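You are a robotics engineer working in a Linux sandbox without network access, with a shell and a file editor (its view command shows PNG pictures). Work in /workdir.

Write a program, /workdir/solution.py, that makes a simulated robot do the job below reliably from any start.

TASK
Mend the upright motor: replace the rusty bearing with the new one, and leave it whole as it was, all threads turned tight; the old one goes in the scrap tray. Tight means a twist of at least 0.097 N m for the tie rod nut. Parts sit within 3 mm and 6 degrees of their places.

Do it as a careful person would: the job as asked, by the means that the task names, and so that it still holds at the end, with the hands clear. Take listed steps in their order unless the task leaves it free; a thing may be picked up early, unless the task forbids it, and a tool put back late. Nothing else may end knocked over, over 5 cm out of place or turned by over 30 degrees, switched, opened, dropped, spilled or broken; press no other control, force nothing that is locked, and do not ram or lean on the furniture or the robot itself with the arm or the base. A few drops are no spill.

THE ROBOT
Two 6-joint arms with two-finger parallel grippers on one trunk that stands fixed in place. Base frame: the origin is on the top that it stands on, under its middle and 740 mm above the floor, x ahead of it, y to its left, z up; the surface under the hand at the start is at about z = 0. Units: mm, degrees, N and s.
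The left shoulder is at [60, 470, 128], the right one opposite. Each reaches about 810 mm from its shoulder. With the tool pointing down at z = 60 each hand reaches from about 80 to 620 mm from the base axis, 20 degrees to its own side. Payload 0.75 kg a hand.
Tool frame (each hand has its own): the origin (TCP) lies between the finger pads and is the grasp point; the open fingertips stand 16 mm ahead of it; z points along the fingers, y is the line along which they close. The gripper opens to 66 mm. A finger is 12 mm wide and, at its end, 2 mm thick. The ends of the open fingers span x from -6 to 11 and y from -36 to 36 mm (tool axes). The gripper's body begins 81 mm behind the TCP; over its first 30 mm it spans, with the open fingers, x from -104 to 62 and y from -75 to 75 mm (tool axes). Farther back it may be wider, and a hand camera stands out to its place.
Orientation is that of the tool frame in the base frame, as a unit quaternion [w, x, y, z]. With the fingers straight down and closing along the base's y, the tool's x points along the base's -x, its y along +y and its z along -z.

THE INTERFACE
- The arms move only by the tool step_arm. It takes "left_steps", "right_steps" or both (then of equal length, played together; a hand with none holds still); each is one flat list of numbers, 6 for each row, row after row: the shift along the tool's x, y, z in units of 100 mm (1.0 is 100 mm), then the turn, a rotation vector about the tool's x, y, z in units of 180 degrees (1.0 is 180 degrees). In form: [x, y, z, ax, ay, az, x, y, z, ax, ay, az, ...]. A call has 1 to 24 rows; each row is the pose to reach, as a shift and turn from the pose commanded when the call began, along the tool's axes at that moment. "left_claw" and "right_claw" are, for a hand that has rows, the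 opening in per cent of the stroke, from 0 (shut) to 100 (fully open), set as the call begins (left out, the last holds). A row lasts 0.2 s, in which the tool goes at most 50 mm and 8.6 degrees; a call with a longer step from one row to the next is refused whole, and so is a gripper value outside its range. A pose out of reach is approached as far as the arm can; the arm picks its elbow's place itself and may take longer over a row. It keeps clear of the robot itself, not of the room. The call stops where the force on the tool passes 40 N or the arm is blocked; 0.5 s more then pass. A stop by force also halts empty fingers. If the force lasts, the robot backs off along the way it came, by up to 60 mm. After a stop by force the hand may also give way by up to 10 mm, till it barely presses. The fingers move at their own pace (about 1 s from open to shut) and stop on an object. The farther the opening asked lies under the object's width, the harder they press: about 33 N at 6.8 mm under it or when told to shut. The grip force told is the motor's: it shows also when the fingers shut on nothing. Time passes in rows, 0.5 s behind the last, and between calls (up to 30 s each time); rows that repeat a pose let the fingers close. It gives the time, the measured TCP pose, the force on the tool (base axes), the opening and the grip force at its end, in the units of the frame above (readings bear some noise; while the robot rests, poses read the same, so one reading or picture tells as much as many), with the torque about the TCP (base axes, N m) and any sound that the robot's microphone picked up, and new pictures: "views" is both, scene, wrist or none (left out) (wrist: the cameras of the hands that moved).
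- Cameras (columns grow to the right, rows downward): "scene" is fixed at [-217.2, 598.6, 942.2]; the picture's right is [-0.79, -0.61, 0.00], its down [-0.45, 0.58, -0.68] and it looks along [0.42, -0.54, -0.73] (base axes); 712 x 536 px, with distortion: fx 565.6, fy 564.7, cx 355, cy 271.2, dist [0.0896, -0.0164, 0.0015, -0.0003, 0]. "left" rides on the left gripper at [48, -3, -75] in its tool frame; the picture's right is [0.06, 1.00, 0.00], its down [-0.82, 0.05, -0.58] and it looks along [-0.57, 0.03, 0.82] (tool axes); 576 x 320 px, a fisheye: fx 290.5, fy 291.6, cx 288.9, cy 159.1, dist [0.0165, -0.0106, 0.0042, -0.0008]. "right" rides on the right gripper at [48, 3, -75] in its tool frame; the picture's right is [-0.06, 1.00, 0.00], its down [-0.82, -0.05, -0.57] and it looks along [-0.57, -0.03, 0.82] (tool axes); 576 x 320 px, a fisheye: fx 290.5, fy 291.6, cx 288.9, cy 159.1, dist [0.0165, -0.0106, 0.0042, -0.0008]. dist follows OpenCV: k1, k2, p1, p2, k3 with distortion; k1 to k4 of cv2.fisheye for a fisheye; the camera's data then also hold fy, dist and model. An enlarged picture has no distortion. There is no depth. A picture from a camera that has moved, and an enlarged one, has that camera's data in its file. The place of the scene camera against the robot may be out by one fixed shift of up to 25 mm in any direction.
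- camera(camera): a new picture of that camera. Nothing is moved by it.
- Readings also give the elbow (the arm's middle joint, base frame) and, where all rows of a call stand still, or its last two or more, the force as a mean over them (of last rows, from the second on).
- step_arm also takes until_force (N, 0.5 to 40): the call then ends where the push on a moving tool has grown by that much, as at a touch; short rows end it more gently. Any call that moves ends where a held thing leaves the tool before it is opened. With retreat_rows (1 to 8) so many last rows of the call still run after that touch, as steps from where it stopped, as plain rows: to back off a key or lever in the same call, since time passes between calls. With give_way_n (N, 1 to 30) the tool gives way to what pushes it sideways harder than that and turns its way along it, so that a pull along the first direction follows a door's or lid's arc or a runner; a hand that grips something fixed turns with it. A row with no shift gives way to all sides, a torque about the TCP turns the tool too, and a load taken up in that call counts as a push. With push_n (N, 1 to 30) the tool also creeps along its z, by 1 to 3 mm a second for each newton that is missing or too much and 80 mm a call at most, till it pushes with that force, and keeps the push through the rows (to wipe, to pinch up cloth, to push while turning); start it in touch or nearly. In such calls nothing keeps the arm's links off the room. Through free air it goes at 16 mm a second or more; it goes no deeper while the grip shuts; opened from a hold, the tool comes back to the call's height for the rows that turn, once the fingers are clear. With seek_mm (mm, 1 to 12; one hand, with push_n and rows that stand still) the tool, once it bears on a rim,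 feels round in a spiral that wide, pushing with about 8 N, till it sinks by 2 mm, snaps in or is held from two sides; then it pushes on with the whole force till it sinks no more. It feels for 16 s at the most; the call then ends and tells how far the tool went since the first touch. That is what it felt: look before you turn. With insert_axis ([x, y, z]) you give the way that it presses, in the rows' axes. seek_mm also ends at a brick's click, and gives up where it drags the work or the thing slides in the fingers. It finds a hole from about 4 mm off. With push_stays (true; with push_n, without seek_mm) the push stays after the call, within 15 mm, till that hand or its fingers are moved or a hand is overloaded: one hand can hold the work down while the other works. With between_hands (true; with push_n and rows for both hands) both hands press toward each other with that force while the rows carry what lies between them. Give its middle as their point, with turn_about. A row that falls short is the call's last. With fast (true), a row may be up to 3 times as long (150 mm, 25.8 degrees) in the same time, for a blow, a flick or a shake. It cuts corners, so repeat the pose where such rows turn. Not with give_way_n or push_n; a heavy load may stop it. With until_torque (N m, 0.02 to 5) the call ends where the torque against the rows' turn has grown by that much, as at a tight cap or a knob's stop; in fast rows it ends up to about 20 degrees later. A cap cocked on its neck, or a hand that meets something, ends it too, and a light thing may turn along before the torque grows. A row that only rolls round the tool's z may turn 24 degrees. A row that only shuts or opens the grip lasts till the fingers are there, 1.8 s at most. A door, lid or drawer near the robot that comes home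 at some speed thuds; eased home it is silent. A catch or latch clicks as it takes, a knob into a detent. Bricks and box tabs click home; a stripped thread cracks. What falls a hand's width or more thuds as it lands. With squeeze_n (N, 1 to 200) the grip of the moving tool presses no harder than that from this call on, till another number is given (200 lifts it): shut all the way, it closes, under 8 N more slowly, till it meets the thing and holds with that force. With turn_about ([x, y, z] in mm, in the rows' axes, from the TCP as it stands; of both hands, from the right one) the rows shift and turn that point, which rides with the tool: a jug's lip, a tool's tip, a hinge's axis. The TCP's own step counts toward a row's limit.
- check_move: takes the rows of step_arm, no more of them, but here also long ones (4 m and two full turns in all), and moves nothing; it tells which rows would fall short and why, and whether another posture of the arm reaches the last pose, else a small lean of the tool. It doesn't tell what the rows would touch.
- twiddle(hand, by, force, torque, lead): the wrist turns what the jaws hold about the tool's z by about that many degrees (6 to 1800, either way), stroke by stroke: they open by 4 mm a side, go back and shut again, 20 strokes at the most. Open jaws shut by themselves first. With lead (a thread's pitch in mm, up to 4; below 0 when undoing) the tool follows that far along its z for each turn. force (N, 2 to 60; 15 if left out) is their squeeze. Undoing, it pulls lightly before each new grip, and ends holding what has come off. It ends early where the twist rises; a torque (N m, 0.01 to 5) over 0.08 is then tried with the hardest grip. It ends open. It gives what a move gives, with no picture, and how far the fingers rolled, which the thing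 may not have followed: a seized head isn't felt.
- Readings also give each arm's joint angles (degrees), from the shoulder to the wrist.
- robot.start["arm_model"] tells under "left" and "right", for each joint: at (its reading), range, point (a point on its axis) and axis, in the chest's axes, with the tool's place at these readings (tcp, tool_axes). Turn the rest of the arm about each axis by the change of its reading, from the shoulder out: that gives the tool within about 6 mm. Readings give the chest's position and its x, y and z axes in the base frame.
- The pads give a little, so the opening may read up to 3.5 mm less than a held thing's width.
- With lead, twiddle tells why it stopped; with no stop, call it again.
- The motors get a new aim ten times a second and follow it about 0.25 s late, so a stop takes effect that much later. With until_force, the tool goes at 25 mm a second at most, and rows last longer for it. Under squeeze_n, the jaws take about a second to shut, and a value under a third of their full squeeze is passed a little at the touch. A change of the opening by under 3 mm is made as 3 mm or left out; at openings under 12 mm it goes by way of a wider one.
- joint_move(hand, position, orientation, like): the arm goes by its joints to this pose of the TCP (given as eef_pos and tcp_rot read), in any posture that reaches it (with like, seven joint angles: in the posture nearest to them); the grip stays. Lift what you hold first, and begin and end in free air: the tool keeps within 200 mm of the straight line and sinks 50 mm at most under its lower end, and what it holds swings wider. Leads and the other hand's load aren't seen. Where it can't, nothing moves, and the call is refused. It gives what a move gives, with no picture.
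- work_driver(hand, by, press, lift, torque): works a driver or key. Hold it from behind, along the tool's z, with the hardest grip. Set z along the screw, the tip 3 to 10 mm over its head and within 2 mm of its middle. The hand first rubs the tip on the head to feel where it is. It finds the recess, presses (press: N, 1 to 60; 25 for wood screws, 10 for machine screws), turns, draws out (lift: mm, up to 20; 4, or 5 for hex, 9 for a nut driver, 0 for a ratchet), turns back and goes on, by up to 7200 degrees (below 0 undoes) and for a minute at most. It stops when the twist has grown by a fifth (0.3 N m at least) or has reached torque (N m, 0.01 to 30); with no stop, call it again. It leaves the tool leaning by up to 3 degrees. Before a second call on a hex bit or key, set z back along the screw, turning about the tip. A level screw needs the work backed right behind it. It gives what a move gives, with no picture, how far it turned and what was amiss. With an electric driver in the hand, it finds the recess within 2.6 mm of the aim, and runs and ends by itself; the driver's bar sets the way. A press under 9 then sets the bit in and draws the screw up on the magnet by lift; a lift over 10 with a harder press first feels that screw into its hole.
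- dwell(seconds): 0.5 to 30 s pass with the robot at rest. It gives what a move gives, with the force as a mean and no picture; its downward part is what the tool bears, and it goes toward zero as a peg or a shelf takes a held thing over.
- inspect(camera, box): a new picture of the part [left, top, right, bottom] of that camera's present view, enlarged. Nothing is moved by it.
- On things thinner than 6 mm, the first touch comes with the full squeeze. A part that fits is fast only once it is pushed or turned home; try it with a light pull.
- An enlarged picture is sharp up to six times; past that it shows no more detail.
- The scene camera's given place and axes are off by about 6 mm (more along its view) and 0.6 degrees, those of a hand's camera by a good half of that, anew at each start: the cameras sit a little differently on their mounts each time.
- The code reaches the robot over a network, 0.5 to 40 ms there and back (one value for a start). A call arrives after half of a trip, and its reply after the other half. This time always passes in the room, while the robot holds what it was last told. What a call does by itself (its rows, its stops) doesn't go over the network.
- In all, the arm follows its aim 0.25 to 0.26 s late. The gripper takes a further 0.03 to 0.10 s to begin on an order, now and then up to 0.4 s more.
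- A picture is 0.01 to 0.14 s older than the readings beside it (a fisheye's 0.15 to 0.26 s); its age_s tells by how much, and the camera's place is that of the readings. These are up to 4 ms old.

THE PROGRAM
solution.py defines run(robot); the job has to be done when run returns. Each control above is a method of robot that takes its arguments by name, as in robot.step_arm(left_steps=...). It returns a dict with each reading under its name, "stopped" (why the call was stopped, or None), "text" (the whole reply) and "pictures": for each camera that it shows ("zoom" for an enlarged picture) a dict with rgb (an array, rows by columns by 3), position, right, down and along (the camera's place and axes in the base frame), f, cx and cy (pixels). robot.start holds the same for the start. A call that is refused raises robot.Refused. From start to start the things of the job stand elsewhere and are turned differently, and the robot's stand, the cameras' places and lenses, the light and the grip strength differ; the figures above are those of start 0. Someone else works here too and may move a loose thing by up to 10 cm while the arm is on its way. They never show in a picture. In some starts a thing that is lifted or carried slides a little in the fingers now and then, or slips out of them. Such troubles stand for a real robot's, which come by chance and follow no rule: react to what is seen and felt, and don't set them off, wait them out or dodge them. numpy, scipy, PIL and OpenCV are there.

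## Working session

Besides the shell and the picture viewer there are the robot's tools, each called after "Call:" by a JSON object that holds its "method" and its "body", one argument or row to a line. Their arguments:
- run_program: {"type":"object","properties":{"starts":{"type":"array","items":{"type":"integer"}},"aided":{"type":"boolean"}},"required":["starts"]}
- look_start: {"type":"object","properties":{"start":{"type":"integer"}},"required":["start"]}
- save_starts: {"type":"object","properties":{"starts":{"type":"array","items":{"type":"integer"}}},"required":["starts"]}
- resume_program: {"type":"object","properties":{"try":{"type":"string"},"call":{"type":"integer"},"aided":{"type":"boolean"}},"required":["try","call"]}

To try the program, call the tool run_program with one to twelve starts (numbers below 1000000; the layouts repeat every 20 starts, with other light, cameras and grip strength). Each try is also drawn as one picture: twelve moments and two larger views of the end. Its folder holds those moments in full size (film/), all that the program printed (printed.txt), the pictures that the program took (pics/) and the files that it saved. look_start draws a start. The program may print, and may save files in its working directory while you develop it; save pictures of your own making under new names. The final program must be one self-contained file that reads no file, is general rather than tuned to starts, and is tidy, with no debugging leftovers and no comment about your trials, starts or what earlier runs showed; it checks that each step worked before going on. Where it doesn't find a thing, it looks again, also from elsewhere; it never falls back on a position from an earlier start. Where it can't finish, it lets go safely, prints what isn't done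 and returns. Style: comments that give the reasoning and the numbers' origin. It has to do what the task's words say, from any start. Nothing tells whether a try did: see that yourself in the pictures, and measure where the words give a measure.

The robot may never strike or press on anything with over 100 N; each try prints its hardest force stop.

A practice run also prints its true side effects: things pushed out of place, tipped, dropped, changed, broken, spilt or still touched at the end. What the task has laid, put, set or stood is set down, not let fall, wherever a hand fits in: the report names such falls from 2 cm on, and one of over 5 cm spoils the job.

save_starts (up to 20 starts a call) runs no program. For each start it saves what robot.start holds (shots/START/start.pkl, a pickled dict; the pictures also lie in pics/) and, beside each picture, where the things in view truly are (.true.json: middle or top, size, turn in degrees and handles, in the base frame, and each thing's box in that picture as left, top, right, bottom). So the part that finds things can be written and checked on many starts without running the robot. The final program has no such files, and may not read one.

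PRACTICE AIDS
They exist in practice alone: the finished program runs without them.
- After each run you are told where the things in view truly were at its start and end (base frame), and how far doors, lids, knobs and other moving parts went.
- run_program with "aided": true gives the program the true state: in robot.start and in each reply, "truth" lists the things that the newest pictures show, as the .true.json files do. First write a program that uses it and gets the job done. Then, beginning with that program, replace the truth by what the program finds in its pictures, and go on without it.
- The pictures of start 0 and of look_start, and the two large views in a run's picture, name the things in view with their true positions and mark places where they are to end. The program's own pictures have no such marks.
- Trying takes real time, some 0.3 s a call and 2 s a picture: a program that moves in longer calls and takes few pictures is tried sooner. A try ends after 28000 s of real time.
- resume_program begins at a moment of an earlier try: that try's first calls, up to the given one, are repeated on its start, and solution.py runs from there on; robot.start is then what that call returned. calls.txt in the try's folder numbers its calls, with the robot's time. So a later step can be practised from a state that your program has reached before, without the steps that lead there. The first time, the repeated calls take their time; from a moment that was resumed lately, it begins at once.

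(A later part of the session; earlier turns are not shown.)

```bash
cd /workdir; cat src/30_vision.py
```

```text
# ---------------------------------------------------------------- vision

class View:
    """A picture with its camera's pose and lens."""

    def __init__(self, picture, scale=1.0):
        self.rgb = cv2.resize(picture["rgb"], None, fx=scale, fy=scale,
                              interpolation=cv2.INTER_AREA)
        axes = np.array([picture["right"], picture["down"], picture["along"]]).T
        self.camera = Pose(picture["position"], Rotation.from_matrix(axes).as_matrix())
        self.f = scale * np.array([picture["f"], picture.get("fy", picture["f"])])
        self.middle = scale * (np.array([picture["cx"], picture["cy"]]) + 0.5) - 0.5
        self.model, self.dist = picture.get("model"), picture.get("dist")
        self.image = cv2.GaussianBlur(self.rgb.astype(np.float32), (0, 0), 0.7)
        self.size = np.array(self.rgb.shape[1::-1])
        self.free = np.ones(self.rgb.shape[:2], np.uint8)  # 0 where the hand covers the picture
        self._edge_maps = None

    def pixels(self, P):
        """Pixels of points given in the camera's frame."""
        xy = P[..., :2] / np.maximum(P[..., 2:], 1.0)
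        r2, k = (xy ** 2).sum(-1, keepdims=True) + 1e-12, self.dist
        if self.model == "fisheye":
            t = np.arctan(np.sqrt(r2))
            xy = xy / np.sqrt(r2) * t * np.polyval([*k[::-1], 1], t * t)
        elif self.model == "radial":
            xy = (xy * np.polyval([k[4], k[1], k[0], 1], r2) + r2 * [k[3], k[2]]
                  + 2 * xy * (xy * [k[3], k[2]]).sum(-1, keepdims=True))
        return xy * self.f + self.middle

    def project(self, P):
        return self.pixels(self.camera.local(P))

    def shows(self, uv):
        """Whether these pixels lie in the picture and are not covered by the hand."""
        i = np.clip(uv.round().astype(int), 0, self.size - 1)
        return ((uv > 3) & (uv < self.size - 4)).all(-1) & (self.free[i[..., 1], i[..., 0]] > 0)

    def cover(self, P, margin=3):
        """Marks the convex outline of these points (camera frame) as covered."""
        outline = cv2.convexHull(self.pixels(P).round().astype(np.int32))
        cv2.fillConvexPoly(self.free, outline, 0)
        cv2.polylines(self.free, [outline], True, 0, 2 * margin + 1)

    def colours(self, uv):
        uv = uv.astype(np.float32)
        return cv2.remap(self.image, uv[..., 0], uv[..., 1], cv2.INTER_LINEAR,
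                         borderMode=cv2.BORDER_REPLICATE)

    def plan(self, z, xs, ys):
        """The level z as if seen from straight above, on a grid; and where the picture shows it."""
        uv = self.project(np.stack(np.broadcast_arrays(xs[None], ys[:, None], z), -1))
        shown = self.shows(uv)
        uv = uv.astype(np.float32)
        step = np.median(norm(np.diff(uv, axis=1))[shown[:, 1:]]) if shown[:, 1:].any() else 1.0
        image = cv2.GaussianBlur(self.image, (0, 0), 0.4 * step)  # or a coarse grid would alias
        image = cv2.remap(image, uv[..., 0], uv[..., 1], cv2.INTER_LINEAR)
        return image, cv2.erode(shown.astype(np.uint8), np.ones((3, 3))) > 0

    def rings(self, z, radii, xs, ys):
        """How well (0 to 1) edges at height z form rings of these radii round each grid point.

        Slopes are squared as complex numbers, so that bright on dark counts like dark on bright.
        """
        image, shown = self.plan(z, xs, ys)
        gx, gy = (cv2.Sobel(image, cv2.CV_32F, *k, scale=0.125) for k in ((1, 0), (0, 1)))
        slopes = ((gx + 1j * gy) ** 2).sum(2)
        slopes *= shown / (np.abs(slopes) + 8.0 ** 2)
        radii = np.array(radii) / (xs[1] - xs[0])
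        span = np.arange(-int(radii.max()) - 2, int(radii.max()) + 3)
        spokes = span[None] + 1j * span[:, None]
        ring = np.exp(-(np.abs(spokes)[..., None] - radii) ** 2).sum(2)
        kernel = ring / ring.sum() * np.exp(2j * np.angle(spokes))
        return sum(cv2.filter2D(part(slopes).astype(np.float32), -1, part(kernel),
                                borderType=cv2.BORDER_CONSTANT) for part in (np.real, np.imag))

    def edges_across(self, uv, along, reach):
        """Steps in colour on short lines across the expected edges: offsets and strengths."""
        across = np.c_[-along[:, 1], along[:, 0]]
        steps = np.arange(-reach - 2, reach + 2.1, 0.5)
        line = uv[:, None] + steps[None, :, None] * across[:, None]
        a, b, c = (self.colours(line + d * along[:, None]) for d in (-1.5, 0, 1.5))
        mean = (a + b + c) / 3
        slope = norm(mean[:, 2:] - mean[:, :-2])
        left, g, right = slope[:, :-2], slope[:, 1:-1], slope[:, 2:]
        # A true edge peaks, stands above the grain and runs the expected way.
        peak = (g > left) & (g >= right) & (g > 3) & (g > norm(a - c)[:, 2:-2] / 2)
        offset = steps[2:-2] + 0.25 * (left - right) / np.minimum(left - 2 * g + right, -1e-6)
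        return across, np.where(peak, offset, 0), np.where(peak, g / (g + 12), 0)

    def edge_maps(self):
        """Edge strength in 12 directions, less its local mean so that clutter gains nothing."""
        if self._edge_maps is None:
            gx, gy = (cv2.Sobel(self.image, cv2.CV_32F, *k, scale=0.25) for k in ((1, 0), (0, 1)))
            total = np.sqrt((gx ** 2 + gy ** 2).sum(2)) + 1e-3
            self._edge_maps = []
            for c, s, _ in radial(np.arange(12) * 15.0).astype(np.float32):
                g = norm(gx * c + gy * s)
                e = g / (g + 20) * (g / total) ** 8
                self._edge_maps.append(cv2.GaussianBlur(e, (0, 0), 1.3)
                                       - cv2.GaussianBlur(e, (0, 0), 6))
        return np.array(self._edge_maps)


class Match:
    """Fits a shape's edges to a picture, by moving the shape from a guessed pose.

    `spread` holds the doubt in the guess: mm along x, y, z, then degrees about them at `pivot`.
    """

    def __init__(self, view, shape, pose, pivot, spread):
        self.view, self.shape, self.pose = view, shape, pose
        self.pivot, self.spread = np.array(pivot, float), np.maximum(spread, 1e-4)
        self.moved = np.zeros(6)
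        self.score = self.support = 0.0

    def linearise(self):
        """Pixels and directions of the visible edge points, and how they shift with the pose."""
        view = self.view
        P, T = self.shape.seen_from(self.pose.local(view.camera.p))
        P, T = self.pose.at(P), T @ self.pose.R.T
        keep = view.shows(view.project(P))
        P, T = P[keep], T[keep]
        uv = view.project(P)
        pushes = [X, Y, UP] + [np.cross(np.radians(e), P - self.pivot) for e in (X, Y, UP)]
        J = np.stack([view.project(P + 0.01 * d) - uv for d in pushes], -1) * 100
        return P, uv, unit(view.project(P + 0.1 * T) - uv), J

    def move(self, x):
        self.pose = self.pose.nudged(x, self.pivot)
        self.pivot = self.pivot + x[:3]
        self.moved += x

    def search(self, reach=60):
        """Coarse search: patches of the shape are scored for every shift, then poses are drawn."""
        P, uv, along, J = self.linearise()
        if len(P) < 24:
            return self
        maps = np.pad(self.view.edge_maps(), ((0, 0), (reach, reach), (reach, reach)))
        bins = np.round(np.degrees(np.arctan2(along[:, 0], -along[:, 1])) / 15).astype(int) % 12
        count, size = min(24, len(P) // 6), 2 * reach + 1
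        cv2.setRNGSeed(0)
        patch = cv2.kmeans(P.astype(np.float32), count, None, (3, 10, 0.1), 1,
                           cv2.KMEANS_PP_CENTERS)[1].ravel()
        scores = np.zeros((count, size, size), np.float32)
        for (x, y), b, k in zip(uv.round().astype(int), bins, patch):
            scores[k] += maps[b, y:y + size, x:x + size]
        J = np.array([J[patch == k].mean(0) for k in range(count)])
        stiffness = np.einsum("kij,kil->jl", J, J) / count
        rng = np.random.default_rng(0)
        draws = rng.normal(size=(40000, 6)) * self.spread
        for slack, keep, step in ((7, 400, 0.5), (5, 200, 0.3), (3, 100, 0.16), (1, 1, 0)):
            grown = np.array([cv2.dilate(s, np.ones((slack, slack))) for s in scores])
            at = np.clip(np.tensordot(draws, J, (1, 2)).round().astype(int) + reach, 0, size - 1)
            total = grown[np.arange(count), at[..., 1], at[..., 0]].sum(1)
            best = draws[np.argsort(-total)[:keep]]
            if step:  # the next draws wander mostly where the picture changes least
                doubt = stiffness / (0.4 * slack) ** 2 + np.diag((self.spread * step) ** -2.0)
                noise = rng.normal(size=(20000, 6)) @ np.linalg.cholesky(np.linalg.inv(doubt)).T
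                draws = np.vstack([best, np.repeat(best, 20000 // keep, 0) + noise])
        self.move(best[0])
        return self

    def refine(self, widths=(4, 3, 2, 1.5, 1, 0.8)):
        """Robust least squares on the nearest edges, trusting ever nearer ones (px)."""
        for width in widths:
            P, uv, along, J = self.linearise()
            if len(P) < 12:
                self.score = self.support = 0.0
                break
            across, offsets, strengths = self.view.edges_across(uv, along, 2 * width + 1.5)
            J, x, prior = (J * across[:, :, None]).sum(1), np.zeros(6), self.spread ** -2.0
            for _ in range(4):
                weights = strengths * np.exp(-0.5 * ((offsets - (J @ x)[:, None]) / width) ** 2)
                r, w = offsets[np.arange(len(P)), weights.argmax(1)], weights.max(1)
                x = np.linalg.solve(J.T @ (J * w[:, None]) + np.diag(prior),
                                    J.T @ (w * r) - prior * self.moved)
            self.move(x)
            self.score, self.support = w.mean(), w.sum()
        return self


class Eye:
    """A camera that gives its whole picture, or a close-up of a place."""

    def __init__(self, robot, name):
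        self.robot, self.name = robot, name
        self.lens = View(robot.start["pictures"][name])
        self.camera = self.lens.camera

    def look(self, point=None, radius=np.inf):
        lens, local = self.lens, self.camera.local(UP if point is None else point)
        half = max(lens.f[0] * radius / norm(local), lens.size[0] / 12)  # sharp up to six times
        if 2 * half > lens.size[1]:
            picture = self.robot.camera(camera=self.name)["pictures"][self.name]
        else:
            middle = np.clip(lens.pixels(local), half, lens.size - half)
            box = [int(v) for v in (*(middle - half), *(middle + half))]
            picture = self.robot.inspect(camera=self.name, box=box)["pictures"]["zoom"]
        # Past 8 px a millimetre, edges only get softer and the shapes' small errors larger.
        view = View(picture, min(1.0, 8 * norm(local) / picture["f"]))
        view.camera = self.camera
        return view
```

```bash
cd /workdir; cat src/40_arm.py
```

```text
# ---------------------------------------------------------------- the arms

class Arm(Eye):
    """One arm: its kinematics, the errors of its readings, and moves that allow for friction."""

    JOINTS = [0, 1, 3, 4, 5, 6]  # the third of the seven readings is a fixed dummy
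    # A joint sticks until its aim is this far off (degrees; measured by slow sweeps).
    STICK = np.array([0.3, 0.55, 0.5, 0.13, 0.13, 0.3])
    SWING = (-64.0, 76.7)  # check_move: beyond these the first joint would meet the robot's body
    WRIST = -200.0 * UP  # where the three wrist axes meet, in the tool's frame
    REACH = 605.0  # from the shoulder to there
    # The controller ignores aims that change by under half a degree; a small roll and back
    # before them makes it take them.
    WAKE = np.array([0, 0, 0, 0, 0, 3.0])

    def __init__(self, robot, name):
        super().__init__(robot, name)
        start = robot.start
        model = start["arm_model"][name]
        chest = Pose(start["chest position"], np.array(start["chest axes"]).T)
        self.zero = np.array(model["at"])[self.JOINTS]
        self.limits = np.array(model["range"])[self.JOINTS] + np.outer([0, 3, 8, 3, 3, 3], [1, -1])
        self.limits[0] = np.array(self.SWING) + (0.4, -0.4)
        self.points = chest.at(np.array(model["point"])[self.JOINTS])
        self.axes = unit(np.array(model["axis"])[self.JOINTS] @ chest.R.T)
        tool_axes = Rotation.from_matrix(np.array(model["tool_axes"]).T).as_matrix()
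        self.home = chest @ Pose(model["tcp"], tool_axes)
        self.shoulder = self.points[1]
        self.sense = -self.axes[0, 2]  # +1 where the last joint counts anticlockwise from above
        self.errors = np.zeros(9)  # offsets of the six joints, and of the arm's foot
        self.sightings = []  # joint angles, and the tool's true pose at them
        self.trim = np.zeros(6)  # what the nearest sighting adds to the model
        self.mount = Pose()  # the camera in the tool's frame
        self.clicked = False
        self.read(start)
        self.mount = self.reading.inverse() @ self.lens.camera
        self.sag = np.zeros(6)  # learnt on the way, on top of the usual droop
        self.aim = self.aim_for(self.q)  # the joint angles last commanded
        self.in_step = False  # whether those are known exactly
        self.load, self.held = None, None  # the part in the hand, and its pose in the tool's frame
        self.calibrated = False

    # -- kinematics

    def chain(self, q):
        """Tool pose at these joint angles, with each joint's axis and a point on it."""
        link, axes, points = Pose(), [], []
        for axis, point, Q in zip(self.axes, self.points,
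                                  turn(self.axes * (q - self.zero)[:, None])):
            axes.append(link.R @ axis)
            points.append(link.at(point))
            link = link @ Pose(point - Q @ point, Q)
        return link @ self.home, np.array(axes), np.array(points)

    def forward(self, q, point=(0, 0, 0)):
        """Tool pose, and how a point of it moves and turns per degree of each joint."""
        tool, axes, points = self.chain(q)
        return tool, np.vstack([np.radians(np.cross(axes, tool.at(point) - points)).T, axes.T])

    def inverse(self, pose, q):
        """Joint angles near q for a pose, or None if there are none."""
        q = np.array(q, float)
        for _ in range(25):
            tool, J = self.forward(q)
            gap = tool.gap(pose)
            if np.abs(gap).max() < 2e-3:
                return q
            step = np.linalg.solve(J.T @ J + 1e-3 * np.eye(6), J.T @ gap)
            q += step * min(1, 25 / np.abs(step).max())
        return None

    def modelled(self, q, errors):
        return self.forward(q + errors[:6])[0].moved(errors[6:])

    def tool_at(self, q):
        """Where the tool truly is at these readings, as far as is known."""
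        tool = self.modelled(q, self.errors)
        return tool.nudged(self.trim, tool.p)

    @property
    def tool(self):
        return self.tool_at(self.q)

    def joints_for(self, pose, near=None):
        """Readings at which the tool truly has this pose, or None if it can't get there."""
        pose = pose.nudged(-self.trim, pose.p).moved(-self.errors[6:])
        wrist = pose.at(self.WRIST) - self.shoulder
        swing = -self.sense * heading(wrist)
        if norm(wrist) > self.REACH or swing - self.errors[0] > self.SWING[1]:
            return None
        # Without a posture to stay near: elbow up, wrist bent down, rolled as the pose needs.
        roll = wrap(swing + self.sense * heading(-pose.R[:, 0]))
        q = self.inverse(pose, [swing, 10, 75, 0, 90, roll] if near is None else near)
        if q is None:
            return None
        q -= self.errors[:6]
        if near is None:
            q[5] = wrap(q[5])
        return q if ((q > self.limits[:, 0]) & (q < self.limits[:, 1])).all() else None

    # -- what the hand camera teaches about the readings

    def refit(self, foot=4.0):
        """Fits the errors to the sightings. The wrist's are some degrees, the others about one."""
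        doubt = np.array([1, 0.7, 0.7, 2.5, 2.5, 3, foot, foot, 1.5])

        def misfit(errors):
            gaps = [self.modelled(q, errors).gap(seen) * [1, 1, 1, 3, 3, 3]
                    for q, seen in self.sightings]
            return np.r_[np.ravel(gaps) / 0.6, errors / doubt]

        self.errors = least_squares(misfit, self.errors, loss="soft_l1", max_nfev=12).x

    @staticmethod
    def apart(a, b):
        return norm((a - b) * [1, 1, 1, 0.5, 0.5, 0.05])

    def recall(self, q):
        """Takes the trim from the sighting nearest to q; it fades over some 20 degrees."""
        if self.sightings:
            there, seen = min(self.sightings, key=lambda s: self.apart(s[0], q))
            fade = np.exp(-(self.apart(there, q) / 20) ** 2)
            self.trim = self.modelled(there, self.errors).gap(seen) * fade

    def sighted(self, tool):
        """Takes in the tool's true pose as seen just now; it replaces older ones from here."""
        self.sightings = [s for s in self.sightings if self.apart(s[0], self.q) > 2.5]
        self.sightings.append((self.q, tool))
        self.refit()
        self.recall(self.q)
        self.camera = tool @ self.mount

    def anchor(self):
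        """Returns how far what was sighted stands from where it was thought, and allows for it."""
        self.refit(foot=60.0)
        shift = -flat(self.errors[6:])
        self.sightings = [(q, seen.moved(shift)) for q, seen in self.sightings]
        self.errors[6:8] = 0
        self.recall(self.q)
        self.camera = self.tool @ self.mount
        return shift

    # -- readings and raw moves

    def read(self, reply):
        side = self.name
        w, x, y, z = reply[side + "_tcp_rot"]
        self.reading = Pose(reply[side + "_eef_pos"], Rotation.from_quat([x, y, z, w]).as_matrix())
        # Angles and pose are both rounded (0.1 degree, 0.1 mm); together they tell more.
        q = np.array(reply[side + "_joint angles"])[self.JOINTS]
        tool, J = self.forward(q)
        self.q = q + np.linalg.solve(J.T @ J + np.eye(6), J.T @ tool.gap(self.reading))
        self.camera = self.tool @ self.mount
        self.width = reply[side + "_width"]
        self.push = reply[side + "_wrist_force"][2]  # it includes some 4 N of friction
        self.twist = np.array(reply[side + "_ft_torque"]) @ self.reading.R[:, 2]
        self.clicked = self.clicked or "click" in reply.get("text", "")
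        self.rested = False
        return reply

    def rest(self):
        """Waits till the arm is still: a picture is a quarter second older than its readings."""
        self.read(self.robot.dwell(seconds=0.5))
        self.rested = True

    def play(self, aims, claw=None, **options):
        """Sends joint aims as rows; `claw` is an opening in mm. Returns why it stopped, if so."""
        aims = np.array(aims)
        aims[:, 0] = aims[:, 0].clip(*self.SWING)
        if claw is not None:
            options[self.name + "_claw"] = float(np.clip(claw / 0.66, 0, 100))
        for chunk in np.array_split(aims, -(-len(aims) // 24)):
            start = self.forward(self.aim)[0].inverse()
            steps = [start @ self.forward(q)[0] for q in chunk]
            options[self.name + "_steps"] = [float(v) for step in steps
                                             for v in (*step.p / 100, *angles(step.R) / 180)]
            try:
                stopped = self.read(self.robot.step_arm(**options))["stopped"]
            except self.robot.Refused as refusal:
                raise Trouble(f"a move was refused: {refusal}") from refusal
            self.aim = chunk[-1]
            # After a stop, or rows that fell short, the command is about where the arm is.
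            if stopped or np.abs(self.aim - self.q).max() > 6:
                self.aim, self.in_step = self.aim_for(self.q), False
                return stopped or "short of its aim"
        return None

    def get_in_step(self):
        """Rows count from the last command, which can't be read; a joint move sets it outright."""
        aim = self.aim_for(self.q)
        pose = self.forward(aim)[0]
        x, y, z, w = Rotation.from_matrix(pose.R).as_quat().tolist()
        try:
            self.read(self.robot.joint_move(hand=self.name, position=pose.p.tolist(),
                                            orientation=[w, x, y, z],
                                            like=np.insert(aim, 2, 0).tolist()))
        except self.robot.Refused:
            return
        self.aim, self.sag, self.in_step = aim, np.zeros(6), True

    def aim_for(self, q):
        """Shoulder and elbow droop (measured); the shoulder the more, the farther it reaches."""
        out = norm((self.chain(q)[2][4] - self.shoulder)[:2])
        return q - self.sag - [0, 0.003 * (out - 80), 0.5, 0, 0, 0]

    def ramp(self, start, end, mm=35.0):
        """Aims that lead evenly from one set of angles to another, within a row's limits."""
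        rates = np.array([self.forward(q)[1] @ (end - start) for q in np.linspace(start, end, 3)])
        n = int(max(norm(rates[:, :3]).max() / mm, norm(rates[:, 3:]).max() / 7.5)) + 1
        return list(np.linspace(start, end, n + 1)[1:])

    def drive(self, path, mm=35.0, **options):
        """Takes the joints along a path, aiming each past its end by as much as it sticks."""
        end, before = path[-1], ([self.q] + list(path))[-2]
        way = np.clip((end - before) / 0.1, -1, 1)
        aims = [self.aim]
        for via in [*path[:-1], end + way * self.STICK]:
            aims += self.ramp(aims[-1], self.aim_for(via), mm)
        if len(aims) == 2:
            aims.insert(1, aims[1] - np.sign(end[5]) * self.WAKE)
        return self.play(aims[1:], **options)

    def learn_sag(self, q):
        """In free air, how far the joints have missed q tells how they sag."""
        self.sag += 0.5 * np.clip(self.q - q, -1, 1)

    def line(self, goal, **options):
        """Moves the tool on a straight line through free air."""
        start, path = self.tool, [self.q]
        gap = start.gap(goal)
        n = int(max(norm(gap[:3]) / 30, norm(gap[3:]) / 20)) + 1
        for k in np.arange(1, n + 1) / n:
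            path.append(self.joints_for(start.nudged(k * gap, start.p), path[-1]))
            if path[-1] is None:
                raise Trouble(f"the {self.name} arm can't reach {goal.p.round()}")
        stopped = self.drive(path[1:], **options)
        if not stopped:
            self.learn_sag(path[-1])
        return stopped

    def shifted(self, by):
        aim = self.inverse(self.forward(self.aim)[0].moved(by), self.aim)
        if aim is None:
            raise Trouble(f"the {self.name} arm is at the end of its reach")
        return aim

    def shift(self, by, mm=3.0, **options):
        """Shifts the aim, so that the fine setting and each joint's lead over friction stay."""
        steps = np.linspace(0, 1, int(norm(by) / mm) + 2)[1:]
        return self.play([self.shifted(k * by) for k in steps], **options)

    def roll(self, by):
        """Turns the last joint alone (anticlockwise), which leaves the tool's axis where it is."""
        steps = np.linspace(0, by * self.sense, int(abs(by) / 20) + 2)[1:]
        return self.play(self.aim + np.outer(steps, np.eye(6)[5]))

    def claw(self, opening):
        self.play([self.aim], claw=opening)

    def relax(self):
        """Aims each joint at where it is, so that nothing springs when the fingers let go."""
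        self.play([self.aim_for(self.q)] * 2)

    def wrist_step(self, point, gap):
        """A turn of the three wrist joints that closes most of a gap in x, y and yaw at a point."""
        J = self.forward(self.q + self.errors[:6], point)[1][[0, 1, 5], 3:]
        step = np.linalg.solve(J.T @ J + 0.02 * np.eye(3), J.T @ gap[[0, 1, 5]])
        return np.r_[0, 0, 0, 0.6 * step]

    def settle(self, goal, point=TIP * UP, mm=0.5, height=1.2):
        """Brings a point of the tool to where the goal pose has it, in spite of friction.

        The big joints land a millimetre or two off, anew each time. So they only set the height;
        the wrist, which sticks least, is tried again and again until the point is in place.
        """
        lever = Pose(point)
        for _ in range(20):
            gap = (self.tool @ lever).gap(goal @ lever)
            if abs(gap[2]) > height or norm(gap[:2]) > 6 or norm(gap[3:5]) > 2:
                self.line(goal)
            elif norm(gap[:2]) > mm or abs(gap[5]) > 2 * mm:
                aim = self.aim + self.wrist_step(point, gap)
                self.play([aim - np.sign(aim[5]) * self.WAKE, aim])
            else:
                return True
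        return False

    def lower(self, goal, point, mm, force):
        """Goes down step by step, with a point kept over its goal, till it is there or bears."""
        lever = Pose(point)
        for _ in range(25):
            gap = (self.tool @ lever).gap(goal @ lever)
            if gap[2] > -0.5 or self.push > force:
                return
            aim = self.shifted(np.clip(gap[2], -mm, -2) * UP) + self.wrist_step(point, gap)
            if self.play([aim - np.sign(aim[5]) * self.WAKE / 3, aim]):
                return

    # -- the hand camera

    def look(self, point=None, radius=np.inf):
        """A picture from the hand, placed where the hand truly is, with the fingers masked."""
        if not self.rested:
            self.rest()
        view = super().look(point, radius)
        finger = np.array([(-1.6, 0, TIP), (8.5, 0, TIP), (8.5, 1.6, TIP), (-23, 6, -45),
                           (20, 29, -45), (20, 75, -30), (-23, 75, -45)]) + self.width / 2 * Y
        for side in (-1, 1):
            view.cover(self.mount.local(finger * [1, side, 1]))
        return view

    def calibrate(self):
        """Finds how the camera sits on the hand, from the outline of the open fingertips."""
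        view = self.look(self.tool.p, 40)
        view.camera, view.free[:] = self.mount, 1
        match = Match(view, finger_shape(self.width), Pose(), self.mount.p, [3.5] * 3 + [0.35] * 3)
        if match.search(70).refine().score > 0.5:
            self.mount = match.pose.inverse() @ self.mount
            self.calibrated, self.rested = True, False
```

```bash
cd /workdir; cat src/50_bench.py
```

```text
# ---------------------------------------------------------------- the things on the bench

class Solid:
    """Room that something takes: an upright prism, a rectangle grown by a radius."""

    def __init__(self, top, radius=0.0, half=(0, 0), at=(0, 0)):
        self.top, self.radius, self.half, self.at = top, radius, half, at

    def distance(self, P):
        side = norm((np.abs(P[..., :2] - self.at) - self.half).clip(0)) - self.radius
        end = np.maximum(P[..., 2] - self.top, -P[..., 2])
        return np.hypot(side.clip(0), end.clip(0)) + np.maximum(side, end).clip(None, 0)


class Thing:
    """Something that the cameras have to find. Its pose is None until they have."""

    rings = {}  # height: radii of the circles by which a first search knows it
    period = 360  # it looks the same after a turn by so much; 0 if it is round
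    good = 0.34  # a match scores 0.4 to 0.65 on the thing, and under 0.3 elsewhere
    doubt = (2, 2, 2, 1, 1)  # in the place that a first search gives: mm, then degrees of tilt

    def __init__(self, name):
        self.name, self.pose = name, None
        self.near = None  # where it was last, while it is missing

    def likeness(self, view, level, xs, ys):
        return np.mean([view.rings(level + z, radii, xs, ys) for z, radii in self.rings.items()], 0)

    def distance(self, P):
        P = self.pose.local(P)
        return np.min([solid.distance(P) for solid in self.solids], 0)

    def candidates(self, view, low, high, level=0.0):
        """Places within a rectangle where the picture looks like this thing, best first."""
        step = self.radius ** 0.5 / 3.3  # 0.8 mm for a nut, 3 mm for the motor
        xs, ys = (np.arange(low[i], high[i], step) for i in (0, 1))
        score = self.likeness(view, level, xs, ys).astype(np.float32)
        size = int(self.radius / step) * 2 + 1
        i, j = np.nonzero((score > 0.15) & (score == cv2.dilate(score, np.ones((size, size)))))
        return [np.array([xs[j[k]], ys[i[k]], level]) for k in np.argsort(-score[i, j])]

    def match(self, view, place, doubt, yaw=None):
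        """The best fit to a close-up, from a rough place and each yaw that it might have."""
        yaws = np.arange(0, min(self.period, 180) or 1, self.yaw_step) if yaw is None else [yaw]
        spread = [*doubt, self.yaw_step / 2.5 if self.period else 0]
        middle = place + self.height / 2 * UP
        fits = [Match(view, self.shape, upright(place, yaw), middle, spread).search().refine()
                for yaw in yaws]
        return max(fits, key=lambda fit: fit.score)

    def is_it(self, fit):
        return fit.score > self.good

    def bounds(self, place):
        """The middle and radius of a close-up of it."""
        return place + self.height / 2 * UP, 1.25 * self.radius + 7

    def lose(self, near):
        self.pose, self.near = None, near

    def place_at(self, pose):
        """Takes a seen pose; of the turns that look alike, the one nearest to the last counts."""
        last = self.pose.yaw if self.pose else 0.0
        self.pose = upright(flat(pose.p, max(pose.p[2], 0)),
                            last + wrap(pose.yaw - last, self.period or 1e-6))


class Motor(Thing):
    rings = {48: [84], 135: [55], 152: [22.5]}
    radius, height, yaw_step = 120.0, 153.0, 15
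    doubt = (7.5, 7.5, 10, 3, 3)  # no camera has been set right yet when it is searched for
    solids = [Solid(15, half=(84, 84)), Solid(55, 84), Solid(122, 63), Solid(129, 56),
              Solid(114, half=(26, 28), at=(-66, 0)), Solid(125, 10, (0, 68)), Solid(SHAFT_TOP, 8),
              *(Solid(ROD_TOP, 4, at=(0, y)) for y in RODS)]
    housing = housing_shape()
    shape = Shape(housing, shield_shape(SHIELD_SEAT))


class Tray(Thing):
    radius, height, period, yaw_step = 86.0, TRAY_RIM, 180, 20
    doubt = (16, 16, 2, 1, 1)  # the red patch is off its middle where a part of it is hidden
    solids = [Solid(TRAY_FLOOR, half=TRAY_HALF)] + [
        Solid(TRAY_RIM, 3, (TRAY_HALF - 3) * along, (TRAY_HALF - 3) * along[::-1] * side)
        for along in np.eye(2) for side in (-1, 1)]
    shape = tray_shape()

    def likeness(self, view, level, xs, ys):
        """It is the only large red thing."""
        image, shown = view.plan(level + TRAY_RIM / 2, xs, ys)
        red = shown & (image[..., 0] > 1.6 * image[..., 1:].max(2) + 10)
        return cv2.GaussianBlur(red.astype(np.float32), (0, 0), 35 / (xs[1] - xs[0]))


class Part(Thing):
    """A thing that is taken in the hand. `seat` is its place in the motor's frame."""

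    tips = 3.0  # the fingertips come down to this far above its foot
    pad = 3.0  # its axis lies here along the tool's x: 3 is the middle of the fingertips
    sides = {0: 0.0}  # the ways round to grip it, where that makes a difference, with their costs

    def __init__(self, name, seat):
        super().__init__(name)
        self.seat = Pose(seat)

    @property
    def alike(self):
        """Turns about its axis that make no difference to the hand or to the motor."""
        return np.arange(0, 360, self.period or 15)

    def grip(self, lean, side=0):
        """Its pose in the tool's frame, for a tool that leans about the line it closes along."""
        a = np.radians(lean)  # the lower corner of the 10 mm wide fingertip keeps its height
        touch = (self.tips + 4 * np.cos(a) + 5 * abs(np.sin(a))) * UP
        return Pose((self.pad, 0, TIP - 4)) @ Pose(touch, downward(side, lean)).inverse()

    def grips(self):
        """Grips with their costs. Leaning forward gives the camera too flat a view."""
        return [((lean / (18 if lean > 0 else 25)) ** 2 + price, self.grip(lean, side))
                for lean in range(-44, 45, 4) for side, price in self.sides.items()]

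    def outline(self):
        """Points round it, in its own frame."""
        e = radial(np.arange(0, 360, 30.0))
        return np.vstack([flat(s.at, z) + (s.radius + np.abs(e[:, :2]) @ s.half)[:, None] * e
                          for s in self.solids for z in (0, s.top)])


class Nut(Part):
    rings = {11: [4.6, 6.5]}
    radius, height, period, yaw_step = 7.5, 11.0, 60, 20
    solids, shape = [Solid(11, 7.5)], nut_shape()
    width, opening = 13.0, 26.0
    pad = 0.0  # on the wrist's axis, so that a roll turns it in place
    entry, rest = ROD_TOP, THREAD_START  # its foot's height where it meets the motor, and stops


class Bearing(Part):
    rings = {11: [8, 10.4, 14.8, 17]}
    radius, height, period, yaw_step = 17.5, 11.0, 0, 1
    solids, shape = [Solid(11, 17.5)], bearing_shape()
    width, opening = 35.0, 52.0
    entry, rest = SHAFT_TOP, BEARING_SEAT

    def __init__(self, name, rusty):
        super().__init__(name, BEARING_SEAT * UP)
        self.rusty = rusty

    def is_it(self, fit):
        """Rust shows 1.3 to 1.6 times as much red as green, steel about as much of each."""
        face = np.multiply.outer((9.4, 12.6, 16), radial(np.arange(0, 360, 15))) + self.height * UP
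        red, green, _ = np.median(fit.view.colours(fit.view.project(fit.pose.at(face))), (0, 1))
        return super().is_it(fit) and (red > 1.2 * green) == self.rusty


class Shield(Part):
    rings = {10: [55], 27: [22.5]}
    radius, height, period, yaw_step = 78.0, 28.0, 180, 15
    doubt = (5, 5, 2, 1, 1)
    solids, shape = [Solid(13, 56), Solid(28, 23.5), Solid(11, 10, (0, 68))], shield_shape()
    width, opening = 47.0, 66.0
    tips = 16.5  # by the hub, above the ribs
    alike = np.zeros(1)  # it goes back the way round that it was
    sides = {side: abs(wrap(side, 180)) / 90 for side in range(0, 360, 30)}  # best, both lugs show
    entry, rest = ROD_TOP, SHIELD_SEAT


BACK = Pose(-45 * UP)  # drawn back by so much from a grip, the camera sees the whole part


@lru_cache
def hand_points(opening):
    """Points on the hand in the tool's frame, and the room that each of them should have."""
    points = []
    for z in (16, 9, 2, -6, -16, -30, -45):  # the fingers are wedges
        x0, x1, y0, y1 = (np.interp(-z, (-16, 16, 45), edge) for edge in
                          ((-2, -13, -23), (9, 15, 20), (0, 3, 6), (2, 16, 45)))
        points += [(x, side * (opening / 2 + y), z) for x in np.linspace(x0, x1, 3)
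                   for y in (y0, y1) for side in (-1, 1)]
    points += [(x, y, z) for x in (-28, 0, 26) for y in range(-75, 76, 15) for z in (-58, -115)]
    points += [(x, y, z) for y in (-25, 0, 25) for x, z in  # a bracket
               ((-48, -82), (-70, -82), (-92, -82), (-114, -104), (-114, -127), (-114, -150))]
    points += [(x, y, z) for x in (44, 62) for y in (-11, 11) for z in (-60, -100)]  # the camera
    points = np.array(points, float)
    return points, np.interp(-points[:, 2], (-TIP, 58), (1.5, 18))


class Bench:
    """All that stands on the bench, and the search for tool poses and ways that keep clear."""

    LOW, HIGH = (-50, -520), (520, 520)  # the part of its top that the arms can reach
    # The robot's own fixed parts: the mast's foot, clamp and leaning pole, and the arms' feet.
    FIXED = [(Pose(), Solid(40, 51)), (Pose(), Solid(80, 38)),
             (Pose((0, 0, 50), turn(-19 * Y)), Solid(600, 24)),
             *((Pose((60, y, 0)), solid) for y in (-470, 470)
               for solid in (Solid(25, 112), Solid(180, 72)))]

    def __init__(self):
        self.motor, self.tray = Motor("motor"), Tray("scrap tray")
        self.nuts = [Nut(f"{name} nut", (0, y, NUT_SEAT))
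                     for name, y in zip(("first", "second"), RODS)]
        self.shield = Shield("end shield", SHIELD_SEAT * UP)
        self.old, self.new = Bearing("rusty bearing", True), Bearing("new bearing", False)
        self.things = [self.motor, self.tray, *self.nuts, self.shield, self.old, self.new]
        self.clutter = []  # points of the top where something unknown was seen
        self.spots = {}  # the places on it that are kept for parts

    def seat(self, part, z=None):
        """A part's pose on the motor: in its seat, or with its foot at z above that."""
        seat = self.motor.pose @ part.seat
        return seat if z is None else Pose(flat(seat.p, z), seat.R)

    def mounted(self, part):
        if part.pose is None or not isinstance(part, Part):
            return False
        off = part.pose.p - self.seat(part).p
        return norm(off[:2]) < 6 and abs(off[2]) < 30

    def distance(self, P, but=None):
        """From each point to the nearest thing; the bench's top doesn't count."""
        return np.min([solid.distance(pose.local(P)) for pose, solid in self.FIXED]
                      + [thing.distance(P) for thing in self.things
                         if thing.pose and thing is not but], 0)

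    def hides(self, point, eye, but):
        """Whether a known thing lies at a point, or between it and the eye."""
        return self.distance(point + np.outer(np.arange(0, 300, 3.0), unit(eye - point)), but).min() < 1

    def motor_shape(self):
        """The motor as it stands now."""
        if self.mounted(self.shield):
            return self.motor.shape
        bearings = [bearing_shape(b.pose.p[2]) for b in (self.old, self.new) if self.mounted(b)]
        return Shape(self.motor.housing, inside_shape(), *bearings)

    def clearance(self, arm, q, opening, but=None, more=0.0):
        """Least ratio of the room there is to the room wanted, over the hand and the forearm."""
        tool, (points, wanted) = arm.tool_at(q), hand_points(round(opening))
        if more and arm.load:
            load = arm.held.at(arm.load.outline())
            points, wanted = np.vstack([points, load]), np.r_[wanted, np.zeros(len(load))]
        wrist, elbow = tool.at(arm.WRIST), arm.chain(q)[2][2]
        links = np.vstack([np.linspace(tool.at(-130 * UP), wrist, 3), np.linspace(wrist, elbow, 8)])
        P = np.vstack([tool.at(points), links])
        room = np.minimum(self.distance(P, but), P[:, 2]) - np.r_[0 * wanted, [40] * len(links)]
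        return (room / (np.r_[wanted, [20] * len(links)] + more)).min()

    @staticmethod
    def overreach(tool):
        """How far the hand reaches into the back of the bench, where the leaflet's easel stands.

        That is 265 mm high and leans away by half of its height.
        """
        x, _, z = tool.at(hand_points(66)[0]).T
        return beyond((x - z / 2)[z < 280].max(initial=0), 245)

    def stance(self, arm, held, poses, opening, but=None):
        """Of these poses for a held frame, the easiest to take: its cost and the tool's pose."""
        best = np.inf, None
        for pose in poses:
            tool = pose @ held.inverse()
            q = arm.joints_for(tool)
            if q is None or q[0] > arm.limits[0, 1] - 0.7:  # corrections need some room too
                continue
            # Away from a stretched elbow, a sharp wrist, the joints' ends and the leaflet.
            cost = ((beyond(45, q[2]) / 15) ** 2 + (beyond(q[4], 100) / 12) ** 2
                    + (beyond(q[0], 73) / 4) ** 2 + (q[5] / 300) ** 2
                    + (beyond(abs(q[5]), 150) / 15) ** 2 + (q[3] / 80) ** 2
                    + (self.overreach(tool) / 30) ** 2)
            if cost < best[0] and arm.joints_for(tool @ BACK, q) is not None:
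                ratio = self.clearance(arm, q, opening, but)
                cost += 6 * beyond(1, ratio) if ratio > 0.35 else np.inf
                best = min(best, (cost, tool), key=lambda option: option[0])
        return best

    def plan(self, arms, grips, stops, opening, but=None):
        """The arm and grip that serve all stops best. Each stop is a list of poses to choose from.

        Returns their cost and, if there is a way, the arm, the grip and the tool's poses.
        """
        best, least = None, np.inf
        for price, held in sorted(grips, key=lambda grip: grip[0]):
            for k, arm in enumerate(arms):
                cost, tools = price + 0.3 * k, []  # the first arm is preferred
                for poses in stops:
                    if cost < least:
                        extra, tool = self.stance(arm, held, poses, opening, but)
                        cost, tools = cost + extra, tools + [tool]
                if cost < least:
                    best, least = (arm, held, tools), cost
        return least, best

    def route(self, arm, end, opening):
        """Joint angles that lead up, across and down to `end`, no higher than the way needs."""
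        def rise(q, z):
            path, tool = [q], arm.tool_at(q)
            while tool.p[2] < z - 1:
                tool = tool.moved(min(40, z - tool.p[2]) * UP)
                inward = unit(flat(arm.shoulder - tool.p))
                for pull in (0, 15, 40, 80):  # a stretched arm has to draw in as it rises
                    q = arm.joints_for(tool.moved(pull * inward), path[-1])
                    if q is not None and q[2] > min(25, path[-1][2]) - 5:
                        path, tool = path + [q], tool.moved(pull * inward)
                        break
                else:
                    break
            return path

        def straight(a, b):
            """Turning the joints evenly would swing the hand out round the shoulder."""
            path = arm.ramp(a, b, 20)
            places = np.linspace(arm.tool_at(a).p, arm.tool_at(b).p, len(path) + 1)[1:-1]
            pulled = [arm.joints_for(Pose(p, arm.tool_at(q).R), q) for p, q in zip(places, path)]
            return path[:-1] if any(q is None for q in pulled) else pulled

        best, lowest = (0.3, None), max(arm.tool.p[2], arm.tool_at(end).p[2])
        for z in np.arange(lowest, max(lowest, 330) + 1, 25):
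            up, down = rise(arm.q, z), rise(end, z)[::-1]
            across = straight(up[-1], down[0])
            ratio = min([self.clearance(arm, q, opening, more=12) for q in across]
                        + [1 - self.overreach(arm.tool_at(q)) / 200 for q in across]
                        + [self.clearance(arm, q, opening) for q in up[1:] + down])
            if ratio > best[0] + 0.05:
                # The corners are given twice: the arm lags, and would cut them.
                best = ratio, up[1:] + up[1:][-1:] + across + down[:-1][:1] + down
            if ratio >= 1:
                break
        return best[1]
```

```bash
cd /workdir; sed -n 1,300p src/60_job.py
```

```text
# ---------------------------------------------------------------- looking and handling

def around(pose, turns):
    """A pose turned about its own axis by each of these angles."""
    return [pose @ upright((0, 0, 0), yaw) for yaw in turns]


ANY_WAY = np.arange(0, 360, 15)


class Worker:
    """Finds things, takes them and puts them down. What goes wrong raises Trouble."""

    def __init__(self, robot):
        self.scene, self.bench = Eye(robot, "scene"), Bench()
        self.arms = [Arm(robot, "left"), Arm(robot, "right")]
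        self.arm = self.arms[0]  # the one at work; the other is parked

    # -- moving

    def travel(self, arm, goal, claw=None):
        if arm is not self.arm:
            self.park(self.arm)
            self.arm = arm
        if not arm.in_step:
            arm.get_in_step()
        end = arm.joints_for(goal)
        if end is not None:
            arm.recall(end)
            end = arm.joints_for(goal, end)
        path = end is not None and self.bench.route(arm, end, max(arm.width, claw or 0))
        if not path:
            raise Trouble(f"the {arm.name} arm has no clear way to {goal.p.round()}")
        stopped = arm.drive(path, claw=claw)
        if stopped:
            raise Trouble(f"the {arm.name} arm was stopped: {stopped}")
        arm.learn_sag(end)

    def park(self, arm):
        """Out to its own side, with the fingers above the 265 mm high leaflet."""
        place = Pose((285, 0.93 * arm.shoulder[1], 310), downward(0))
        if norm(arm.tool.p - place.p) > 25:
            self.travel(arm, place, claw=66)

    def plan(self, grips, stops, opening, but=None, arms=None):
        arms = arms or sorted(self.arms, key=lambda arm: arm is not self.arm)
        _, found = self.bench.plan(arms, grips, stops, opening, but)
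        if found is None:
            raise Trouble(f"no hand gets at {stops[0][0].p.round()}")
        return found

    def watch(self, point, distance, arms=None, turns=ANY_WAY):
        """Points a hand camera at a place. Returns the arm."""
        # The fingertips show 26 degrees off the tool's axis. The camera sees well between open
        # fingers; past a held part it has to look on the other side.
        ahead = Pose(self.arm.mount.p + distance * turn((-14 if self.arm.load else -42) * Y) @ UP)
        grips = [(((lean + 15) / 20) ** 2, ahead @ Pose(R=downward(0, lean).T))
                 for lean in range(-35, 16, 10)]
        arm, _, (tool,) = self.plan(grips, [around(Pose(point), turns)], 66, arms=arms)
        self.travel(arm, tool, claw=None if arm.load else 66)
        return arm

    # -- looking

    def look(self, eye, *close_up):
        """A picture in which what the hand holds is masked."""
        view = eye.look(*close_up)
        if eye is self.arm and eye.load:
            view.cover(eye.mount.local(eye.held.at(eye.load.outline())), 6)
        return view

    def spot(self, eye, thing, near=None):
        """Searches one camera's view of the bench, and checks the likely places on close-ups."""
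        bench, view = self.bench, self.look(eye)
        low, high = (bench.LOW, bench.HIGH) if near is None else (near[:2] - 130, near[:2] + 130)
        places = [place for place in thing.candidates(view, low, high)[:30]
                  if thing is bench.motor
                  or not bench.hides(place + thing.height * UP, view.camera.p, thing)]
        for place in places[:4]:
            fit = thing.match(self.look(eye, *thing.bounds(place)), place, thing.doubt)
            if thing.is_it(fit):
                return fit
        return None

    def search(self, thing):
        """Looks where a thing was, then with the scene camera, then all over the bench.

        Returns the camera that has found it, and the match.
        """
        stations = [flat((x, y)) for x in (220, 70) for y in (-90, 90, -280, 280)]
        if thing.near is not None:
            stations.sort(key=lambda station: norm(station - thing.near))
        for station in [thing.near, "scene", *stations]:
            if station is None:
                continue
            try:
                eye = self.scene if isinstance(station, str) else self.watch(flat(station), 330)
            except Trouble:
                continue
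            fit = self.spot(eye, thing)
            if fit:
                return eye, fit
        raise Trouble(f"the {thing.name} is nowhere to be seen")

    def find(self, thing):
        """Makes sure that a thing's place is known. What fell over its seat may be back in it."""
        if thing.pose:
            return
        near = thing.near
        if near is not None and isinstance(thing, Part):
            thing.pose = self.bench.seat(thing, thing.rest)
            if norm((near - thing.pose.p)[:2]) < 25 and self.check(self.watch(thing.pose.p, 170), thing):
                return
            thing.lose(near)
        thing.place_at(self.search(thing)[1].pose)

    def fix(self, arm, mm=2.0, degrees=0.7):
        """Sees where the hand truly is, from the motor's edges. Returns the match."""
        motor, view = self.bench.motor, self.look(arm)
        for scale in (1, 3):
            fit = Match(view, self.bench.motor_shape(), motor.pose, view.camera.p,
                        scale * np.repeat([mm, degrees], 3)).search().refine()
            if fit.score > motor.good and fit.support > 60:
                arm.sighted(motor.pose @ fit.pose.inverse() @ arm.tool)
                return fit
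        return None

    def check(self, arm, thing):
        """Takes a close look at a thing and notes its pose. False if it isn't about there."""
        place, doubt = thing.pose.p, (3, 3, 2, 1, 1)
        mounted = self.bench.mounted(thing)
        if mounted:  # then only its height is open, and the slanting view tells that well
            self.fix(arm)
            place, doubt = self.bench.seat(thing, place[2]).p, (0.3, 0.3, 3, 0.7, 0.7)
        yaw = thing.pose.yaw if thing.period == 180 else None
        fit = thing.match(self.look(arm, *thing.bounds(place)), place, doubt, yaw)
        if not thing.is_it(fit):
            fit = None if mounted else self.spot(arm, thing, place)
        if fit:
            thing.place_at(fit.pose)
        else:
            thing.lose(place)
        return bool(fit)

    def check_hold(self, arm):
        """Sees how the part sits in the fingers now; it may have slid, or fallen out."""
        part, guess = arm.load, arm.tool @ arm.held
        if arm.width < part.width - 5:
            raise Trouble(f"the {part.name} has slipped from the fingers")
        view, middle = arm.look(*part.bounds(guess.p)), guess.at(part.height / 2 * UP)
        for scale in (1, 3):
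            spread = scale * np.array([1.5, 1.5, 1.5, 3, 3, 3 if part.period else 0])
            fit = Match(view, part.shape, guess, middle, spread).search(60 * scale).refine()
            if fit.score > part.good:
                arm.held = arm.tool.inverse() @ fit.pose
                return
        raise Trouble(f"the {part.name} sits askew in the fingers")

    def free_spot(self, part, near, holds):
        """Poses for a part on a bare place of the bench: roomy, easy to reach, yet near.

        `holds` lists the ways to hold it: cost, arm and grip.
        """
        bench, options = self.bench, []
        grid = np.array([(x, y, 0.0) for x in range(50, 340, 20) for y in range(-480, 481, 20)])
        rooms = np.min([bench.distance(grid + 5 * UP, part)]
                       + [norm(grid - spot) - other.radius for other, spot in bench.spots.items()
                          if other is not part], 0) - part.radius
        for place, room in zip(grid[rooms > 18], rooms[rooms > 18]):
            cost = (beyond(60, room) / 30 + norm(place - flat(near)) / 300
                    + beyond(place[0] + part.radius, 220) / 50)
            for price, arm, held in holds:
                extra, tool = bench.stance(arm, held, around(Pose(place), ANY_WAY[::4]),
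                                           part.opening, part)
                if tool:
                    options.append((cost + price + extra, place, arm))
        radius = part.radius + 18
        for _, place, arm in sorted(options, key=lambda option: option[0]):
            if all(norm(point - place) > radius for point in bench.clutter):
                if arm.load or self.bare(arm, place, radius):
                    bench.spots[part] = place
                    return around(Pose(place), ANY_WAY)
        raise Trouble(f"there is no free place for the {part.name}")

    def bare(self, arm, place, radius):
        """Whether a round patch of the bench shows no edges; shadows are too soft to count."""
        span = np.arange(-radius, radius + 1, 2.0)
        view = self.watch(place, 160 + 1.5 * radius, [arm]).look()
        image, shown = view.plan(0, place[0] + span, place[1] + span)
        slope = np.hypot(*(norm(cv2.Sobel(image, cv2.CV_32F, *k, scale=0.125))
                           for k in ((1, 0), (0, 1))))
        patch = np.hypot(span[None], span[:, None]) < radius
        i, j = np.nonzero(patch & shown & (slope > 14))
        if len(i) >= 5:
            self.bench.clutter += list(place + np.c_[span[j], span[i], 0 * i][::len(i) // 100 + 1])
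        return len(i) < 5 and shown[patch].mean() > 0.7

    # -- taking and putting down

    def take(self, part, destination):
        """Takes a part in a grip that also serves at one of the destination's poses."""
        for _ in range(4):
            self.find(part)
            place = part.pose
            arm, held, (tool, _) = self.plan(part.grips(), [around(place, part.alike), destination],
                                             part.opening, part)
            self.travel(arm, tool @ BACK, claw=part.opening)
            if not self.check(arm, part) or norm(part.pose.p - place.p) > 12:
                continue  # it has been moved
            turned = wrap(part.pose.yaw - place.yaw, part.period or 1e-6)
            goal = tool.nudged(np.r_[part.pose.p - place.p, 0, 0, turned], place.p)
            if arm.line(goal, mm=12, until_force=25):
                raise Trouble(f"the hand has met something on its way to the {part.name}")
            if self.bench.mounted(part):
                self.fix(arm)
            arm.settle(goal, mm=0.9, height=1.5)
            self.shut(arm, part)
            self.lift(arm, part)
            return arm
        raise Trouble(f"the {part.name} is not where it was seen")

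    def shut(self, arm, part):
        """The pads give by up to 3.5 mm, and a nut is 2 mm wider across its corners."""
        arm.claw(0)
        if not part.width - 4 < arm.width < part.width + 2:
            raise Trouble(f"the fingers have missed the {part.name}")

    def lift(self, arm, part):
        """Draws a gripped part straight up until it is clear."""
        rise = part.entry + 15 - part.pose.p[2] if self.bench.mounted(part) else 25
        arm.load, arm.held = part, arm.tool.inverse() @ part.pose
        part.lose(part.pose.p)
        stopped = arm.shift(rise * UP)
        if stopped:
            raise Trouble(f"the {part.name} did not come away: {stopped}")
        self.check_hold(arm)

    def carry(self, arm, poses, height):
        """Brings the held part to so high above the easiest of these poses; returns that pose."""
        part = arm.load
        _, _, (tool,) = self.plan([(0, arm.held)], [poses], part.opening, arms=[arm])
        place = tool @ arm.held
        self.travel(arm, tool.moved(height * UP))
        return place

    def release(self, arm):
        """Lets go, and draws the hand back to where it sees the part."""
        part = arm.load
        arm.relax()
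        part.pose = arm.tool @ arm.held
        part.place_at(part.pose)
        arm.claw(part.opening)
        arm.load = None
        arm.line(arm.tool @ BACK, mm=12)

    def set_down(self, arm, place):
        """Lowers the held part on to a place that it hovers over, till it bears."""
        self.check_hold(arm)
        goal = place @ arm.held.inverse()
        arm.line(goal.moved(6 * UP), mm=12, until_force=25)
        if (arm.tool @ arm.held).p[2] < place.p[2] + 11:
            arm.shift((goal.p[2] - 3 - arm.tool.p[2]) * UP)  # 3 mm too deep press with 8 N
        if (arm.tool @ arm.held).p[2] > place.p[2] + 6:
            raise Trouble(f"something is under the {arm.load.name}")
        self.release(arm)

    def insert(self, arm):
        """Puts the held part on its rod or shaft, as far as it goes without turning."""
        part, bench = arm.load, self.bench
        hover = part.entry + 14 - part.rest
        seat = self.carry(arm, around(bench.seat(part, part.rest), part.alike), hover)

        def at(z):
            return Pose(flat(seat.p, z), seat.R) @ arm.held.inverse()

        for _ in range(4):
            if part is not bench.shield:  # which hides the motor; earlier sightings serve then
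                self.fix(arm)
            self.check_hold(arm)
            arm.line(at(part.entry + 3), mm=6)  # the chamfers catch what is under 2 mm off
            arm.settle(at(part.entry + 3), arm.held.p, mm=0.5, height=2)
            arm.lower(at(part.entry - 4), arm.held.p, mm=3, force=13)
            self.check_hold(arm)
            if (arm.tool @ arm.held).p[2] < part.entry - 2.5:
                break
            arm.line(at(part.entry + 14), mm=6)
        else:
            raise Trouble(f"the {part.name} does not go on")
        arm.lower(at(part.rest), arm.held.p, mm=6, force=13)
        self.release(arm)

    def press(self, part):
        """Presses a part down with both fingertips, set just beside the shaft."""
        top = around(part.pose.moved((part.height - part.tips) * UP), ANY_WAY)
        arm, _, (tool,) = self.plan(part.grips(), [top], 20, part)
        self.travel(arm, tool @ BACK, claw=part.opening)
        self.fix(arm)
        arm.line(tool.moved(4 * UP), mm=12, claw=20)
```

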